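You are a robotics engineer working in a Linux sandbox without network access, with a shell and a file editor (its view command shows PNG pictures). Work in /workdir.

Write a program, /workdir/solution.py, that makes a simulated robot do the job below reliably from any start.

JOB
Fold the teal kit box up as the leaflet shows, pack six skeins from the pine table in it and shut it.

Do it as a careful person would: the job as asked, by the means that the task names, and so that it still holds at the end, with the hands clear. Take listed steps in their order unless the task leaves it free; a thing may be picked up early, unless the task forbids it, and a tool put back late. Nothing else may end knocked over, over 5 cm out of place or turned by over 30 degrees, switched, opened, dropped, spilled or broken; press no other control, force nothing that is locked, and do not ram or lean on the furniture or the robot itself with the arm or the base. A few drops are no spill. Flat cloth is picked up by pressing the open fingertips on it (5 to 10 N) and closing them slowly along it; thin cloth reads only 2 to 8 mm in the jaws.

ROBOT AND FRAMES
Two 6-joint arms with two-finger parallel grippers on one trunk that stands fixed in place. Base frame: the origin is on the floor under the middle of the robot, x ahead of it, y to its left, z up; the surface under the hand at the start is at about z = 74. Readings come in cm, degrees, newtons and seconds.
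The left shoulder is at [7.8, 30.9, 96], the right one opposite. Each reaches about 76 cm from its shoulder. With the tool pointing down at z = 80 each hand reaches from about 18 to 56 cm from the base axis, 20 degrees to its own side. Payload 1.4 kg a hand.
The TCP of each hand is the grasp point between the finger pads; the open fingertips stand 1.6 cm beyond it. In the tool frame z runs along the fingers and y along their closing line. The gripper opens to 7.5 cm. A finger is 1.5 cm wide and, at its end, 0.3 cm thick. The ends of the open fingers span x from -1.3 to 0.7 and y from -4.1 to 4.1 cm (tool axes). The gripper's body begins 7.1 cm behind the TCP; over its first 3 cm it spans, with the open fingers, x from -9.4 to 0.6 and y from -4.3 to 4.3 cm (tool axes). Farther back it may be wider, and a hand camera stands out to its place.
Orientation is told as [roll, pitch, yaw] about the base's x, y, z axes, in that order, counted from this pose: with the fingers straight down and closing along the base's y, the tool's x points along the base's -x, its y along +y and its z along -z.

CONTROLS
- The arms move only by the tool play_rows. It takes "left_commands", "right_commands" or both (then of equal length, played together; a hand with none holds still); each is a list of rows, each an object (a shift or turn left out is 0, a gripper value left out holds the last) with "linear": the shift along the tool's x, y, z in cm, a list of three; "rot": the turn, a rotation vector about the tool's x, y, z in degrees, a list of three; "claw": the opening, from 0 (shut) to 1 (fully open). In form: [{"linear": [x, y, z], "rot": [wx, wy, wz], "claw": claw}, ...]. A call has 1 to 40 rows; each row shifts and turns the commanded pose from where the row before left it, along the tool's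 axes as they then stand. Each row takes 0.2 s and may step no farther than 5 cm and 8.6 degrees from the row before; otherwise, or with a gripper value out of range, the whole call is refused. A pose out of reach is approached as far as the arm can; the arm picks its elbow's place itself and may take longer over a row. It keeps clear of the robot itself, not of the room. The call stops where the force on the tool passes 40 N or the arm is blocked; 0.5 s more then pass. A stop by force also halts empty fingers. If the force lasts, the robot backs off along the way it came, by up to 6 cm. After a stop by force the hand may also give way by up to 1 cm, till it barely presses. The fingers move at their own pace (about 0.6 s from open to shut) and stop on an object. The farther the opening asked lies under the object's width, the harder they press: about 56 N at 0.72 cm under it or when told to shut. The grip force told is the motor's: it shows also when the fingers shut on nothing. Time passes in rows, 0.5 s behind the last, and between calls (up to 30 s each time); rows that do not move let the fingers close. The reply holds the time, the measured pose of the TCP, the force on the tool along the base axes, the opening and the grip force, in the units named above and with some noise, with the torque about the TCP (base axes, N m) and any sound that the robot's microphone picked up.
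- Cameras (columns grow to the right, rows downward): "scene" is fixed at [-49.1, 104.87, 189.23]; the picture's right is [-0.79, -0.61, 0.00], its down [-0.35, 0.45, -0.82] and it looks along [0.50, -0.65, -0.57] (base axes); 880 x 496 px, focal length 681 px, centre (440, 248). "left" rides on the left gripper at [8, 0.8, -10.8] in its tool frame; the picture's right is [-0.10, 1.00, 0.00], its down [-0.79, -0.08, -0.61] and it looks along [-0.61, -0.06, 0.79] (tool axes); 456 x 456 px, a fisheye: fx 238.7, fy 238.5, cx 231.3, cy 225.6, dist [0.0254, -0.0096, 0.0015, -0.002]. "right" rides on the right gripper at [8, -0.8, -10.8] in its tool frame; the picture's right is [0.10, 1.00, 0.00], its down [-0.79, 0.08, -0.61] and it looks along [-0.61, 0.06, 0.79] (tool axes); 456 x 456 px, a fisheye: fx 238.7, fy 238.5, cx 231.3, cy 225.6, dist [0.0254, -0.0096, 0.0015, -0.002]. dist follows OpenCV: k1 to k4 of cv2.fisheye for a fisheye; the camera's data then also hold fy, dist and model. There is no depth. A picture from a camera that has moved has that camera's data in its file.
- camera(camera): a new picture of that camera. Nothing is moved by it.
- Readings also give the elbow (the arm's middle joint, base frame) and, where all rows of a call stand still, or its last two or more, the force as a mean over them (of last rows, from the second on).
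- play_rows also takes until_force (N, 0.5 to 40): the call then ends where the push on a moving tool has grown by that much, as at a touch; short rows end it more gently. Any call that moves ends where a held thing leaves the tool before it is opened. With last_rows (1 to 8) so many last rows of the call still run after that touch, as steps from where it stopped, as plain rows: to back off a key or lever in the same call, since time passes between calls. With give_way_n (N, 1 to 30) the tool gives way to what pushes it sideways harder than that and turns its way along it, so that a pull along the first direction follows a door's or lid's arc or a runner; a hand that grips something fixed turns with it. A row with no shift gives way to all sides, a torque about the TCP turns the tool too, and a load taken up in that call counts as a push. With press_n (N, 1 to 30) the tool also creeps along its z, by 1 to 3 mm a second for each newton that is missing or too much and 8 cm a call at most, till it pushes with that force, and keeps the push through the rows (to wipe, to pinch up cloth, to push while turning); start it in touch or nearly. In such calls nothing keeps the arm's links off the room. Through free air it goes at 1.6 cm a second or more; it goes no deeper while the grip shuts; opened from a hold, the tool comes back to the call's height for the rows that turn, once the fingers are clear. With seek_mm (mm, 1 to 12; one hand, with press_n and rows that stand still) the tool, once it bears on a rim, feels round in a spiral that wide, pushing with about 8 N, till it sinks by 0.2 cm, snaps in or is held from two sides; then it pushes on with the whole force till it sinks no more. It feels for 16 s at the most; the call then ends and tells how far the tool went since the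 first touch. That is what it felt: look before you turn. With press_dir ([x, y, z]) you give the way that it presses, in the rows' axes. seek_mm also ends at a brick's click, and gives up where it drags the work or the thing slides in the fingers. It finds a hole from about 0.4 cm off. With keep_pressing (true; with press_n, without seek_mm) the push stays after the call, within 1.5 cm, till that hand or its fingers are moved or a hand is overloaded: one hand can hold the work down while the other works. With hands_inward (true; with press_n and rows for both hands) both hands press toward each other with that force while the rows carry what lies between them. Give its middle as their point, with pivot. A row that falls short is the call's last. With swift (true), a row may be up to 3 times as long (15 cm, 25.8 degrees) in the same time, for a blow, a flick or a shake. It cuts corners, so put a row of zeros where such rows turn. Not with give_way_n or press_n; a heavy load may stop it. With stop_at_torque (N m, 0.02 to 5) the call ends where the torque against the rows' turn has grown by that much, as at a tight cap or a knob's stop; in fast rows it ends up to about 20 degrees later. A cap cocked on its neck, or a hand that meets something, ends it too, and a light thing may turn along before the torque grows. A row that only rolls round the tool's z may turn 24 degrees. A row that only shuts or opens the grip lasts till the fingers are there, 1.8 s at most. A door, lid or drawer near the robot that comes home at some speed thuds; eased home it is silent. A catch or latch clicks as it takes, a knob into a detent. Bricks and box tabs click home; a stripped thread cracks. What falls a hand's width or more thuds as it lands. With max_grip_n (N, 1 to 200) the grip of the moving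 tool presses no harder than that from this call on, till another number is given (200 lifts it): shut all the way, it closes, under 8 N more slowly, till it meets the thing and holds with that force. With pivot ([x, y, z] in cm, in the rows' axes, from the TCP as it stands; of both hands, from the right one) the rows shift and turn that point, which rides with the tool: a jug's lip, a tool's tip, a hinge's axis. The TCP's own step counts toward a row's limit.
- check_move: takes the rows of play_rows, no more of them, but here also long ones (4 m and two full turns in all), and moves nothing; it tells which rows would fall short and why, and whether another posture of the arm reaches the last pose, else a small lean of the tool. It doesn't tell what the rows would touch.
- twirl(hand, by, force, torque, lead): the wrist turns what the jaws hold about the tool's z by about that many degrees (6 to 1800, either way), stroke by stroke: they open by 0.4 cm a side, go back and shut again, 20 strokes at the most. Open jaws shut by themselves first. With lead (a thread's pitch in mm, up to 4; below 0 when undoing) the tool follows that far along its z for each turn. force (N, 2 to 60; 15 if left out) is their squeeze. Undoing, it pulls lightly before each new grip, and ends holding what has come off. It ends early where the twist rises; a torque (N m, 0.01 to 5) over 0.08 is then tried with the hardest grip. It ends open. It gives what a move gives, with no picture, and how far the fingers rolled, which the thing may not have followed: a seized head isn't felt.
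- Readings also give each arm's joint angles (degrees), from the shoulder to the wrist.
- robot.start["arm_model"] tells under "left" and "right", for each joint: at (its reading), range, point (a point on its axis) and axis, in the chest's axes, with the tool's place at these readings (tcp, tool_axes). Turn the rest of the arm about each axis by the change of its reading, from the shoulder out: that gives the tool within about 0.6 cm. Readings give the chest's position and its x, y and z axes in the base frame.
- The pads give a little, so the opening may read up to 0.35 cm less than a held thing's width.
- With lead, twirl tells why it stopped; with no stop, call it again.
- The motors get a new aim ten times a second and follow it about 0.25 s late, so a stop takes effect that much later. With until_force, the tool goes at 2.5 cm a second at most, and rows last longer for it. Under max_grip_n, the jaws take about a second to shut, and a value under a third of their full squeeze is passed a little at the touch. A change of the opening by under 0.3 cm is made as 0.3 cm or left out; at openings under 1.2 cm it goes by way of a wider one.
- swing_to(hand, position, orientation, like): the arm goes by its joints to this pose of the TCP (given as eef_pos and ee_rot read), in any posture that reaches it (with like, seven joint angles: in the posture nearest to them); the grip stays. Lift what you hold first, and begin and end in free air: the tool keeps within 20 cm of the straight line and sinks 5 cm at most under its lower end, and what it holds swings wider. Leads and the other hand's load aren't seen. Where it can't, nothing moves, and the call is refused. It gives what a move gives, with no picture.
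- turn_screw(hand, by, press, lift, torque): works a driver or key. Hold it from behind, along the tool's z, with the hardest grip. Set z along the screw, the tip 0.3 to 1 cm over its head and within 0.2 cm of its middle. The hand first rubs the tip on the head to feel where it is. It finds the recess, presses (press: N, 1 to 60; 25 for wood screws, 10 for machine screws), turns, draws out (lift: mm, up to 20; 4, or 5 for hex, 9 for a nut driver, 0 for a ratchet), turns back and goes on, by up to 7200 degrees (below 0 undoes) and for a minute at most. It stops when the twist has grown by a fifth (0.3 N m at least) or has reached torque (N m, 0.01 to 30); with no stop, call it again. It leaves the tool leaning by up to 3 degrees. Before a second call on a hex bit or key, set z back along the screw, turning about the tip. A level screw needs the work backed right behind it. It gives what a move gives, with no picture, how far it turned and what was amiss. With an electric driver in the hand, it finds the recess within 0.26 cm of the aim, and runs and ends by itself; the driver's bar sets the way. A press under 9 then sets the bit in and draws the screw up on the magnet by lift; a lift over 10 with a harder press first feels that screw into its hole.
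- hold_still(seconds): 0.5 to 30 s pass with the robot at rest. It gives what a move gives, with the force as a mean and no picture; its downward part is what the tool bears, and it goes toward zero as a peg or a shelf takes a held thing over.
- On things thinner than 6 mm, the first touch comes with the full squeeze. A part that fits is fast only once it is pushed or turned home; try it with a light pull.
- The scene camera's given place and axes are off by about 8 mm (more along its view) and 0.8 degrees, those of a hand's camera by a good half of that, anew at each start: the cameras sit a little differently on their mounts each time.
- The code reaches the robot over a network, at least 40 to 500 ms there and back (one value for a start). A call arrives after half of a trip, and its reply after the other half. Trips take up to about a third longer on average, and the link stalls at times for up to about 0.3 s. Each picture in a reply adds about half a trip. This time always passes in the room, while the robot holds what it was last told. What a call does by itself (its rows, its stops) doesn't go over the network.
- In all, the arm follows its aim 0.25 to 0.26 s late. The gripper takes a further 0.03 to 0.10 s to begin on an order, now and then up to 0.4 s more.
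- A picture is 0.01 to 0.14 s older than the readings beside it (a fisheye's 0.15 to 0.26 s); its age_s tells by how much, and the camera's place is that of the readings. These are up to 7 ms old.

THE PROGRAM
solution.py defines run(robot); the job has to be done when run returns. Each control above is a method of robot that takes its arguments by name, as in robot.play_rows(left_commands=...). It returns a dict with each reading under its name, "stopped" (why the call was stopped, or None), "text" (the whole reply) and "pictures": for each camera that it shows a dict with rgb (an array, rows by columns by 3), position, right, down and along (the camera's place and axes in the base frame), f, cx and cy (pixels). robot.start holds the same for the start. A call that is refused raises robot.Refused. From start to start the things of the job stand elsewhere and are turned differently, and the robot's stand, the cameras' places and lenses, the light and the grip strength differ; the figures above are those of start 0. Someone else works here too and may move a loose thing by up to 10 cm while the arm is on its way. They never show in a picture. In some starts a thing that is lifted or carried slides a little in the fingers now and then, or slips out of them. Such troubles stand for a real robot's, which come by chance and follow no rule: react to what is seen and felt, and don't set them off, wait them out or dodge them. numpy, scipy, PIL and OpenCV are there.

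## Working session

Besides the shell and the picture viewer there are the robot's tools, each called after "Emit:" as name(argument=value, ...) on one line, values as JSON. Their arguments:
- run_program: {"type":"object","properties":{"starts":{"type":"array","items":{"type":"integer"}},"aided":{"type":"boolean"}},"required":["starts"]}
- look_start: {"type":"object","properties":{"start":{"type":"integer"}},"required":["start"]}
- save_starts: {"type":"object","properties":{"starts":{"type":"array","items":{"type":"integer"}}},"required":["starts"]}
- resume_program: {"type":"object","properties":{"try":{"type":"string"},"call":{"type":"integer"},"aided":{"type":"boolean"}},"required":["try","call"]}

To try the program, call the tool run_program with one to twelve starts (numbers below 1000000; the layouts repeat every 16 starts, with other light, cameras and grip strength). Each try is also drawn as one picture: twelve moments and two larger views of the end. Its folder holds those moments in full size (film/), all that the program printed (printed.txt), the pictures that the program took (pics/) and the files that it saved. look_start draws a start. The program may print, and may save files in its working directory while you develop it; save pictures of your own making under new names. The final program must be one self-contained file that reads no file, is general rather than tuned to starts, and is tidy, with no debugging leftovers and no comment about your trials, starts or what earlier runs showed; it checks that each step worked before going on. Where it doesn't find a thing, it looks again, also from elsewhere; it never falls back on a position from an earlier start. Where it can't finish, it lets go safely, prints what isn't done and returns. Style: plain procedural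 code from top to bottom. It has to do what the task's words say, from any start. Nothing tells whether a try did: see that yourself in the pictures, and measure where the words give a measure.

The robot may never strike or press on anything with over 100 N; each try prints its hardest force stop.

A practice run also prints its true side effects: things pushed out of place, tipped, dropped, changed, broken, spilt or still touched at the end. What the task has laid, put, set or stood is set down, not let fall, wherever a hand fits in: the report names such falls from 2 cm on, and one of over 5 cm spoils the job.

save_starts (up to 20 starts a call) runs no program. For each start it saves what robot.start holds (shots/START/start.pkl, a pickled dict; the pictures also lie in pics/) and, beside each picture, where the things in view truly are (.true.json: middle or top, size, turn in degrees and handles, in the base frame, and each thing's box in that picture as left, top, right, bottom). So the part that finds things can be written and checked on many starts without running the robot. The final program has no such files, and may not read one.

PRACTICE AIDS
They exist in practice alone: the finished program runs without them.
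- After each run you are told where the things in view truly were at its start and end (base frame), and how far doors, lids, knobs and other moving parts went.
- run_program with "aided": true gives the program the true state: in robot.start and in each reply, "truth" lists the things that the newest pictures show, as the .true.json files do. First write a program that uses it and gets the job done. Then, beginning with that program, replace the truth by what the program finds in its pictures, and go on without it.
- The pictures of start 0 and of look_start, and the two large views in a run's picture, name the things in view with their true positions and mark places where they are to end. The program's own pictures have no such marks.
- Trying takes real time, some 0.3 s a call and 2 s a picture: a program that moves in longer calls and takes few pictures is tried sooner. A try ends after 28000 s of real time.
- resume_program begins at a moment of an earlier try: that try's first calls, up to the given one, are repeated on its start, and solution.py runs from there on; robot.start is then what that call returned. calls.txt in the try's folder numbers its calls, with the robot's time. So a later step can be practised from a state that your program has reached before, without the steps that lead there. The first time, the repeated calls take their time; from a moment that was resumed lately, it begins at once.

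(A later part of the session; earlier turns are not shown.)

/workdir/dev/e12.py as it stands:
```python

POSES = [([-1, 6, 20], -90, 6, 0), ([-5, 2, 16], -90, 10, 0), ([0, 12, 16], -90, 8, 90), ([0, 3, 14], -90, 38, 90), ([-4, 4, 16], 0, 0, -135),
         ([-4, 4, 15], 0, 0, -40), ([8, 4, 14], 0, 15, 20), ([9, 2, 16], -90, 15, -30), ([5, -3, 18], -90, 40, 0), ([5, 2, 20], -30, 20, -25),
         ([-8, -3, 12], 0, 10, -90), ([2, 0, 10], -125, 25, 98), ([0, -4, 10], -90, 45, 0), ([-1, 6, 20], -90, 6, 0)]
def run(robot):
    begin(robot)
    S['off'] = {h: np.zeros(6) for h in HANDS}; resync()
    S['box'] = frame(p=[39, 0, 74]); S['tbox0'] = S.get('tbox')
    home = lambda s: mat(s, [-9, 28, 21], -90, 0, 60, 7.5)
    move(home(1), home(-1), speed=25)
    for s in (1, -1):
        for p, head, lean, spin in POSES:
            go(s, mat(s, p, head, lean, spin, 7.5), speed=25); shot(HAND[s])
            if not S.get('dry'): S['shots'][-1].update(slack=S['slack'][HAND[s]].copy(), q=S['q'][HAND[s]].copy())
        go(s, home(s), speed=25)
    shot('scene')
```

Emit:
run_program(starts=[0,2,5,10,13,14], aided=true)

```text
start 0: the program ran to its end; ended at 100 s after 60 calls; force stops 0; side effects: none; picture: runs/054_start0/film.png
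truly, at the start (base frame, cm): teal kit box middle [45.6, -8.0, 74.1], turned -67.0 degrees; skein middle [35.0, -28.5, 75.3], turned -88.0 degrees; teal kit box inside top [45.8, -8.0, 74.3], turned -67.0 degrees; skein middle [45.0, 17.9, 75.3], turned 171.0 degrees; skein middle [42.3, -30.1, 75.3], turned -27.0 degrees; skein middle [53.2, 16.0, 75.3], turned -110.0 degrees; skein middle [52.6, -27.5, 75.3], turned 31.0 degrees; skein middle [67.1, 16.0, 75.3], turned -102.0 degrees; leaf pair middle [37.5, 42.2, 79.5], turned 0.0 degrees; leaf pair middle [37.5, 47.4, 79.5], turned 0.0 degrees; leaf pair middle [37.5, 37.0, 79.5], turned 0.0 degrees; leaf pair middle [37.5, 52.6, 79.5], turned 0.0 degrees; leaf stand middle [37.5, 42.2, 75.5], turned -90.0 degrees; leaf pair middle [37.5, 31.8, 79.5], turned 0.0 degrees; white planter middle [49.5, 54.5, 76.7], turned -90.0 degrees; long flipper middle [34.2, -68.0, 74.9], turned -94.0 degrees
truly, at the end (base frame, cm): teal kit box middle [45.6, -8.0, 74.1], turned -67.0 degrees; skein middle [35.0, -28.5, 75.3], turned -88.0 degrees; teal kit box inside top [45.8, -8.0, 74.3], turned -67.0 degrees; skein middle [45.0, 17.9, 75.3], turned 171.0 degrees; skein middle [42.3, -30.1, 75.3], turned -27.0 degrees; skein middle [53.2, 16.0, 75.3], turned -110.0 degrees; skein middle [52.6, -27.5, 75.3], turned 31.0 degrees; skein middle [67.1, 16.0, 75.3], turned -102.0 degrees; leaf pair middle [37.5, 31.8, 79.5], turned 0.0 degrees; leaf pair middle [37.5, 37.0, 79.5], turned 0.0 degrees; leaf pair middle [37.5, 42.2, 79.5], turned 0.0 degrees; teal kit box right front ear middle [41.5, -22.8, 74.1], turned to -0.0 degrees (shut 90.0, open 0.0); teal kit box inner wall middle [32.2, -13.7, 74.1], turned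 to -0.0 degrees (shut 90.0, open 0.0); leaf stand middle [37.5, 42.2, 75.5], turned -90.0 degrees; teal kit box wall top middle [34.6, -12.7, 74.1], turned to -0.0 degrees (shut 90.0, open 0.0); leaf pair middle [37.5, 47.4, 79.5], turned 0.0 degrees
truly, parts that move: teal kit box right front ear turns from 90 (shut) to 0 (open) degrees: -0 at the start, -0 to -0 on the way, -0 at the end; teal kit box inner wall turns from 90 (shut) to 0 (open) degrees: -0 at the start, -0 to -0 on the way, -0 at the end; teal kit box wall top turns from 90 (shut) to 0 (open) degrees: -0 at the start, -0 to -0 on the way, -0 at the end; teal kit box left side turns from 90 (shut) to 0 (open) degrees: 0 at the start, 0 to 0 on the way, 0 at the end; teal kit box left front ear turns from 90 (shut) to 0 (open) degrees: -0 at the start, -0 to -0 on the way, -0 at the end; teal kit box left back ear turns from 90 (shut) to 0 (open) degrees: 0 at the start, 0 to 0 on the way, 0 at the end; teal kit box front wall turns from 90 (shut) to 0 (open) degrees: -0 at the start, -0 to -0 on the way, -0 at the end; teal kit box back wall turns from 90 (shut) to 0 (open) degrees: -0 at the start, -0 to -0 on the way, -0 at the end

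start 2: the program ran to its end; ended at 82 s after 60 calls; force stops 0; side effects: none; picture: runs/054_start2/film.png
truly, at the start (base frame, cm): teal kit box middle [32.5, -4.9, 74.1], turned -97.0 degrees; skein middle [47.7, -28.4, 75.3], turned -8.0 degrees; teal kit box inside top [32.6, -4.9, 74.3], turned -97.0 degrees; skein middle [41.2, 15.8, 75.3], turned -141.0 degrees; skein middle [27.2, -29.0, 75.3], turned -44.0 degrees; skein middle [32.3, 14.8, 75.3], turned -171.0 degrees; skein middle [62.3, 9.3, 75.3], turned -82.0 degrees; skein middle [36.8, -28.5, 75.3], turned -7.0 degrees; teal kit box left side middle [34.0, 7.1, 74.1], turned to 0.0 degrees (shut 90.0, open 0.0); teal kit box left front ear middle [24.6, 8.2, 74.1], turned to -0.0 degrees (shut 90.0, open 0.0); teal kit box right back ear middle [40.1, -17.9, 74.1], turned to 0.0 degrees (shut 90.0, open 0.0); teal kit box left back ear middle [43.1, 5.9, 74.1], turned to 0.0 degrees (shut 90.0, open 0.0); teal kit box right side middle [30.9, -16.8, 74.1], turned to 0.0 degrees (shut 90.0, open 0.0); teal kit box front wall middle [23.2, -3.7, 74.1], turned to -0.0 degrees (shut 90.0, open 0.0); teal kit box right lid wing middle [49.2, -18.1, 74.1], turned to 0.0 degrees (shut 90.0, open 0.0); teal kit box wall top middle [20.6, -3.4, 74.1], turned to -0.0 degrees (shut 90.0, open 0.0)
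truly, at the end (base frame, cm): teal kit box middle [32.5, -4.9, 74.1], turned -97.0 degrees; skein middle [47.7, -28.4, 75.3], turned -8.0 degrees; teal kit box inside top [32.6, -4.9, 74.3], turned -97.0 degrees; skein middle [41.2, 15.8, 75.3], turned -141.0 degrees; skein middle [27.2, -29.0, 75.3], turned -44.0 degrees; skein middle [32.3, 14.8, 75.3], turned -171.0 degrees; skein middle [62.3, 9.3, 75.3], turned -82.0 degrees; skein middle [36.8, -28.5, 75.3], turned -7.0 degrees; leaf pair middle [27.5, 31.8, 79.5], turned 0.0 degrees; leaf pair middle [27.5, 37.0, 79.5], turned 0.0 degrees; leaf pair middle [27.5, 42.2, 79.5], turned 0.0 degrees; teal kit box right side middle [30.9, -16.8, 74.1], turned to 0.0 degrees (shut 90.0, open 0.0); leaf stand middle [27.5, 42.2, 75.5], turned -90.0 degrees; teal kit box right back ear middle [40.1, -17.9, 74.1], turned to 0.0 degrees (shut 90.0, open 0.0); teal kit box right front ear middle [21.5, -15.6, 74.1], turned to -0.0 degrees (shut 90.0, open 0.0); leaf pair middle [27.5, 47.4, 79.5], turned 0.0 degrees
truly, parts that move: teal kit box left side turns from 90 (shut) to 0 (open) degrees: 0 at the start, 0 to 0 on the way, 0 at the end; teal kit box left front ear turns from 90 (shut) to 0 (open) degrees: -0 at the start, -0 to -0 on the way, -0 at the end; teal kit box right back ear turns from 90 (shut) to 0 (open) degrees: 0 at the start, 0 to 0 on the way, 0 at the end; teal kit box left back ear turns from 90 (shut) to 0 (open) degrees: 0 at the start, 0 to 0 on the way, 0 at the end; teal kit box right side turns from 90 (shut) to 0 (open) degrees: 0 at the start, 0 to 0 on the way, 0 at the end; teal kit box front wall turns from 90 (shut) to 0 (open) degrees: -0 at the start, -0 to -0 on the way,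 -0 at the end; teal kit box right lid wing turns from 90 (shut) to 0 (open) degrees: 0 at the start, 0 to 0 on the way, 0 at the end; teal kit box wall top turns from 90 (shut) to 0 (open) degrees: -0 at the start, -0 to -0 on the way, -0 at the end

start 5: the program ran to its end; ended at 86 s after 60 calls; force stops 0; side effects: none; picture: runs/054_start5/film.png
truly, at the start (base frame, cm): teal kit box middle [47.1, -2.3, 74.1], turned -88.0 degrees; skein middle [30.9, 13.0, 75.3], turned 147.0 degrees; teal kit box inside top [47.2, -2.3, 74.3], turned -88.0 degrees; skein middle [44.4, 17.7, 75.3], turned -140.0 degrees; skein middle [52.2, -22.7, 75.3], turned 16.0 degrees; skein middle [38.3, -24.4, 75.3], turned -21.0 degrees; skein middle [28.9, -29.2, 75.3], turned -46.0 degrees; skein middle [53.7, 18.0, 75.3], turned -116.0 degrees; leaf pair middle [32.5, 42.2, 79.5], turned 0.0 degrees; leaf pair middle [32.5, 47.4, 79.5], turned 0.0 degrees; leaf pair middle [32.5, 37.0, 79.5], turned 0.0 degrees; leaf pair middle [32.5, 52.6, 79.5], turned 0.0 degrees; leaf stand middle [32.5, 42.2, 75.5], turned -90.0 degrees; teal kit box right front ear middle [38.0, -14.6, 74.1], turned to -0.0 degrees (shut 90.0, open 0.0); leaf pair middle [32.5, 31.8, 79.5], turned 0.0 degrees; teal kit box right side middle [47.5, -14.3, 74.1], turned to 0.0 degrees (shut 90.0, open 0.0)
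truly, at the end (base frame, cm): teal kit box middle [47.1, -2.3, 74.1], turned -88.0 degrees; skein middle [30.9, 13.0, 75.3], turned 147.0 degrees; teal kit box inside top [47.2, -2.3, 74.3], turned -88.0 degrees; skein middle [44.4, 17.7, 75.3], turned -140.0 degrees; skein middle [52.2, -22.7, 75.3], turned 16.0 degrees; skein middle [38.3, -24.4, 75.3], turned -21.0 degrees; skein middle [28.9, -29.2, 75.3], turned -46.0 degrees; skein middle [53.7, 18.0, 75.3], turned -116.0 degrees; leaf pair middle [32.5, 31.8, 79.5], turned 0.0 degrees; leaf pair middle [32.5, 37.0, 79.5], turned 0.0 degrees; leaf pair middle [32.5, 42.2, 79.5], turned 0.0 degrees; leaf stand middle [32.5, 42.2, 75.5], turned -90.0 degrees; leaf pair middle [32.5, 47.4, 79.5], turned 0.0 degrees; teal kit box right front ear middle [38.0, -14.6, 74.1], turned to -0.0 degrees (shut 90.0, open 0.0); teal kit box left front ear middle [37.2, 9.3, 74.1], turned to -0.0 degrees (shut 90.0, open 0.0); leaf pair middle [32.5, 52.6, 79.5], turned 0.0 degrees
truly, parts that move: teal kit box right front ear turns from 90 (shut) to 0 (open) degrees: -0 at the start, -0 to -0 on the way, -0 at the end; teal kit box right side turns from 90 (shut) to 0 (open) degrees: 0 at the start, 0 to 0 on the way, 0 at the end; teal kit box left front ear turns from 90 (shut) to 0 (open) degrees: -0 at the start, -0 to -0 on the way, -0 at the end; teal kit box left side turns from 90 (shut) to 0 (open) degrees: 0 at the start, 0 to 0 on the way, 0 at the end; teal kit box front wall turns from 90 (shut) to 0 (open) degrees: -0 at the start, -0 to -0 on the way, -0 at the end; teal kit box wall top turns from 90 (shut) to 0 (open) degrees: -0 at the start, -0 to -0 on the way, -0 at the end; teal kit box inner wall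 turns from 90 (shut) to 0 (open) degrees: 0 at the start, 0 to 0 on the way, 0 at the end; teal kit box left back ear turns from 90 (shut) to 0 (open) degrees: 0 at the start, 0 to 0 on the way, 0 at the end

start 10: the program ran to its end; ended at 92 s after 60 calls; force stops 0; side effects: none; picture: runs/054_start10/film.png
truly, at the start (base frame, cm): teal kit box middle [31.9, 6.9, 74.1], turned -95.0 degrees; skein middle [36.8, -20.1, 75.3], turned -8.0 degrees; teal kit box inside top [32.1, 6.9, 74.3], turned -95.0 degrees; skein middle [44.7, -22.2, 75.3], turned 25.0 degrees; skein middle [36.7, 27.1, 75.3], turned 170.0 degrees; skein middle [44.9, 26.3, 75.3], turned -143.0 degrees; skein middle [55.2, 25.4, 75.3], turned -120.0 degrees; skein middle [21.8, -16.5, 75.3], turned -42.0 degrees; teal kit box left side middle [33.1, 18.9, 74.1], turned to 0.0 degrees (shut 90.0, open 0.0); teal kit box left back ear middle [42.2, 18.0, 74.1], turned to 0.0 degrees (shut 90.0, open 0.0); teal kit box left front ear middle [23.6, 19.8, 74.1], turned to -0.0 degrees (shut 90.0, open 0.0); teal kit box back wall middle [41.2, 6.0, 74.1], turned to -0.0 degrees (shut 90.0, open 0.0); teal kit box front wall middle [22.7, 7.8, 74.1], turned to -0.0 degrees (shut 90.0, open 0.0); teal kit box left lid wing middle [51.2, 16.1, 74.1], turned to 0.0 degrees (shut 90.0, open 0.0); leaf pair middle [27.5, 41.8, 79.5], turned 0.0 degrees; teal kit box wall top middle [20.0, 8.1, 74.1], turned to -0.0 degrees (shut 90.0, open 0.0)
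truly, at the end (base frame, cm): teal kit box middle [31.9, 6.9, 74.1], turned -95.0 degrees; skein middle [36.8, -20.1, 75.3], turned -8.0 degrees; teal kit box inside top [32.1, 6.9, 74.3], turned -95.0 degrees; skein middle [44.7, -22.2, 75.3], turned 25.0 degrees; skein middle [36.7, 27.1, 75.3], turned 170.0 degrees; skein middle [44.9, 26.3, 75.3], turned -143.0 degrees; skein middle [55.2, 25.4, 75.3], turned -120.0 degrees; skein middle [21.8, -16.5, 75.3], turned -42.0 degrees; leaf pair middle [27.5, 41.8, 79.5], turned 0.0 degrees; teal kit box left side middle [33.1, 18.9, 74.1], turned to 0.0 degrees (shut 90.0, open 0.0); teal kit box left front ear middle [23.6, 19.8, 74.1], turned to -0.0 degrees (shut 90.0, open 0.0); leaf pair middle [27.5, 47.0, 79.5], turned 0.0 degrees; teal kit box left back ear middle [42.2, 18.0, 74.1], turned to 0.0 degrees (shut 90.0, open 0.0); leaf pair middle [27.5, 52.2, 79.5], turned 0.0 degrees; teal kit box front wall middle [22.7, 7.8, 74.1], turned to -0.0 degrees (shut 90.0, open 0.0); teal kit box wall top middle [20.0, 8.1, 74.1], turned to -0.0 degrees (shut 90.0, open 0.0)
truly, parts that move: teal kit box left side turns from 90 (shut) to 0 (open) degrees: 0 at the start, 0 to 0 on the way, 0 at the end; teal kit box left back ear turns from 90 (shut) to 0 (open) degrees: 0 at the start, 0 to 0 on the way, 0 at the end; teal kit box left front ear turns from 90 (shut) to 0 (open) degrees: -0 at the start, -0 to -0 on the way, -0 at the end; teal kit box back wall turns from 90 (shut) to 0 (open) degrees: -0 at the start, -0 to -0 on the way, -0 at the end; teal kit box front wall turns from 90 (shut) to 0 (open) degrees: -0 at the start, -0 to -0 on the way, -0 at the end; teal kit box left lid wing turns from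 90 (shut) to 0 (open) degrees: 0 at the start, 0 to 0 on the way, 0 at the end; teal kit box wall top turns from 90 (shut) to 0 (open) degrees: -0 at the start, -0 to -0 on the way, -0 at the end; teal kit box lid turns from 90 (shut) to 0 (open) degrees: -0 at the start, -0 to -0 on the way, -0 at the end

start 13: the program ran to its end; ended at 86 s after 60 calls; force stops 0; side effects: none; picture: runs/054_start13/film.png
truly, at the start (base frame, cm): teal kit box middle [39.3, -2.9, 74.1], turned -81.0 degrees; skein middle [27.8, -26.4, 75.3], turned -69.0 degrees; teal kit box inside top [39.4, -2.9, 74.3], turned -81.0 degrees; skein middle [54.0, 23.6, 75.3], turned -97.0 degrees; skein middle [27.9, 20.9, 75.3], turned -180.0 degrees; skein middle [47.5, -26.8, 75.3], turned 8.0 degrees; skein middle [44.5, 20.1, 75.3], turned -111.0 degrees; skein middle [38.9, -27.1, 75.3], turned -27.0 degrees; teal kit box left front ear middle [27.9, 7.4, 74.1], turned to -0.0 degrees (shut 90.0, open 0.0); teal kit box left side middle [37.3, 9.0, 74.1], turned to 0.0 degrees (shut 90.0, open 0.0); teal kit box front wall middle [30.1, -4.4, 74.1], turned to -0.0 degrees (shut 90.0, open 0.0); teal kit box left back ear middle [46.4, 10.4, 74.1], turned to 0.0 degrees (shut 90.0, open 0.0); teal kit box wall top middle [27.5, -4.8, 74.1], turned to -0.0 degrees (shut 90.0, open 0.0); teal kit box inner wall middle [24.8, -5.3, 74.1], turned to -0.0 degrees (shut 90.0, open 0.0); teal kit box right front ear middle [31.9, -16.3, 74.1], turned to -0.0 degrees (shut 90.0, open 0.0); teal kit box back wall middle [48.4, -1.4, 74.1], turned to -0.0 degrees (shut 90.0, open 0.0)
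truly, at the end (base frame, cm): teal kit box middle [39.3, -2.9, 74.1], turned -81.0 degrees; skein middle [27.8, -26.4, 75.3], turned -69.0 degrees; teal kit box inside top [39.4, -2.9, 74.3], turned -81.0 degrees; skein middle [54.0, 23.6, 75.3], turned -97.0 degrees; skein middle [27.9, 20.9, 75.3], turned -180.0 degrees; skein middle [47.5, -26.8, 75.3], turned 8.0 degrees; skein middle [44.5, 20.1, 75.3], turned -111.0 degrees; skein middle [38.9, -27.1, 75.3], turned -27.0 degrees; leaf pair middle [27.5, 36.8, 79.5], turned 0.0 degrees; leaf pair middle [27.5, 42.0, 79.5], turned 0.0 degrees; teal kit box right front ear middle [31.9, -16.3, 74.1], turned to -0.0 degrees (shut 90.0, open 0.0); leaf pair middle [27.5, 47.2, 79.5], turned 0.0 degrees; teal kit box right side middle [41.2, -14.7, 74.1], turned to 0.0 degrees (shut 90.0, open 0.0); leaf stand middle [27.5, 47.2, 75.5], turned -90.0 degrees; teal kit box left side middle [37.3, 9.0, 74.1], turned to 0.0 degrees (shut 90.0, open 0.0); leaf pair middle [27.5, 52.4, 79.5], turned 0.0 degrees
truly, parts that move: teal kit box left front ear turns from 90 (shut) to 0 (open) degrees: -0 at the start, -0 to -0 on the way, -0 at the end; teal kit box left side turns from 90 (shut) to 0 (open) degrees: 0 at the start, 0 to 0 on the way, 0 at the end; teal kit box front wall turns from 90 (shut) to 0 (open) degrees: -0 at the start, -0 to -0 on the way, -0 at the end; teal kit box left back ear turns from 90 (shut) to 0 (open) degrees: 0 at the start, 0 to 0 on the way, 0 at the end; teal kit box wall top turns from 90 (shut) to 0 (open) degrees: -0 at the start, -0 to -0 on the way, -0 at the end; teal kit box inner wall turns from 90 (shut) to 0 (open) degrees: -0 at the start, -0 to -0 on the way, -0 at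 the end; teal kit box right front ear turns from 90 (shut) to 0 (open) degrees: -0 at the start, -0 to -0 on the way, -0 at the end; teal kit box back wall turns from 90 (shut) to 0 (open) degrees: -0 at the start, -0 to -0 on the way, -0 at the end

start 14: the program ran to its end; ended at 90 s after 60 calls; force stops 0; side effects: none; picture: runs/054_start14/film.png
truly, at the start (base frame, cm): teal kit box middle [37.6, -0.9, 74.1], turned -81.0 degrees; skein middle [39.2, -24.3, 75.3], turned -27.0 degrees; teal kit box inside top [37.8, -0.9, 74.3], turned -81.0 degrees; skein middle [47.1, -21.5, 75.3], turned 6.0 degrees; skein middle [30.0, -23.0, 75.3], turned -75.0 degrees; skein middle [53.0, 19.8, 75.3], turned -93.0 degrees; skein middle [29.1, 19.1, 75.3], turned -178.0 degrees; skein middle [40.4, 20.4, 75.3], turned -125.0 degrees; teal kit box right front ear middle [30.2, -14.3, 74.1], turned to -0.0 degrees (shut 90.0, open 0.0); teal kit box right side middle [39.6, -12.8, 74.1], turned to 0.0 degrees (shut 90.0, open 0.0); teal kit box front wall middle [28.5, -2.4, 74.1], turned to -0.0 degrees (shut 90.0, open 0.0); teal kit box wall top middle [25.8, -2.9, 74.1], turned to -0.0 degrees (shut 90.0, open 0.0); teal kit box inner wall middle [23.2, -3.3, 74.1], turned to -0.0 degrees (shut 90.0, open 0.0); teal kit box right back ear middle [48.7, -11.3, 74.1], turned to 0.0 degrees (shut 90.0, open 0.0); teal kit box left front ear middle [26.3, 9.4, 74.1], turned to -0.0 degrees (shut 90.0, open 0.0); teal kit box left side middle [35.7, 10.9, 74.1], turned to 0.0 degrees (shut 90.0, open 0.0)
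truly, at the end (base frame, cm): teal kit box middle [37.6, -0.9, 74.1], turned -81.0 degrees; skein middle [39.2, -24.3, 75.3], turned -27.0 degrees; teal kit box inside top [37.8, -0.9, 74.3], turned -81.0 degrees; skein middle [47.1, -21.5, 75.3], turned 6.0 degrees; skein middle [30.0, -23.0, 75.3], turned -75.0 degrees; skein middle [53.0, 19.8, 75.3], turned -93.0 degrees; skein middle [29.1, 19.1, 75.3], turned -178.0 degrees; skein middle [40.4, 20.4, 75.3], turned -125.0 degrees; leaf pair middle [27.5, 36.8, 79.5], turned 0.0 degrees; leaf pair middle [27.5, 42.0, 79.5], turned 0.0 degrees; teal kit box right front ear middle [30.2, -14.3, 74.1], turned to -0.0 degrees (shut 90.0, open 0.0); leaf pair middle [27.5, 47.2, 79.5], turned 0.0 degrees; teal kit box left side middle [35.7, 10.9, 74.1], turned to 0.0 degrees (shut 90.0, open 0.0); teal kit box right side middle [39.6, -12.8, 74.1], turned to 0.0 degrees (shut 90.0, open 0.0); leaf stand middle [27.5, 47.2, 75.5], turned -90.0 degrees; teal kit box left front ear middle [26.3, 9.4, 74.1], turned to -0.0 degrees (shut 90.0, open 0.0)
truly, parts that move: teal kit box right front ear turns from 90 (shut) to 0 (open) degrees: -0 at the start, -0 to -0 on the way, -0 at the end; teal kit box right side turns from 90 (shut) to 0 (open) degrees: 0 at the start, 0 to 0 on the way, 0 at the end; teal kit box front wall turns from 90 (shut) to 0 (open) degrees: -0 at the start, -0 to -0 on the way, -0 at the end; teal kit box wall top turns from 90 (shut) to 0 (open) degrees: -0 at the start, -0 to -0 on the way, -0 at the end; teal kit box inner wall turns from 90 (shut) to 0 (open) degrees: -0 at the start, -0 to -0 on the way, -0 at the end; teal kit box right back ear turns from 90 (shut) to 0 (open)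 degrees: 0 at the start, 0 to 0 on the way, 0 at the end; teal kit box left front ear turns from 90 (shut) to 0 (open) degrees: -0 at the start, -0 to -0 on the way, -0 at the end; teal kit box left side turns from 90 (shut) to 0 (open) degrees: 0 at the start, 0 to 0 on the way, 0 at the end
```

```bash
cd /workdir
python3 - <<'E'
import pickle,cv2,numpy as np
ims=[]
for k in (0,2,5,10,13,14):
    d=pickle.load(open(f'runs/054_start{k}/shots.pkl','rb'))['shots']
    ims+=[d[i]['pic']['rgb'] for i in (0,14,2)]
M=np.vstack([np.hstack(ims[i:i+6]) for i in range(0,len(ims),6)])[:,:,::-1]
cv2.imwrite('tmp/v.png',cv2.resize(M,None,fx=.7,fy=.7,interpolation=cv2.INTER_AREA))
E
```

```text
(no output)
```

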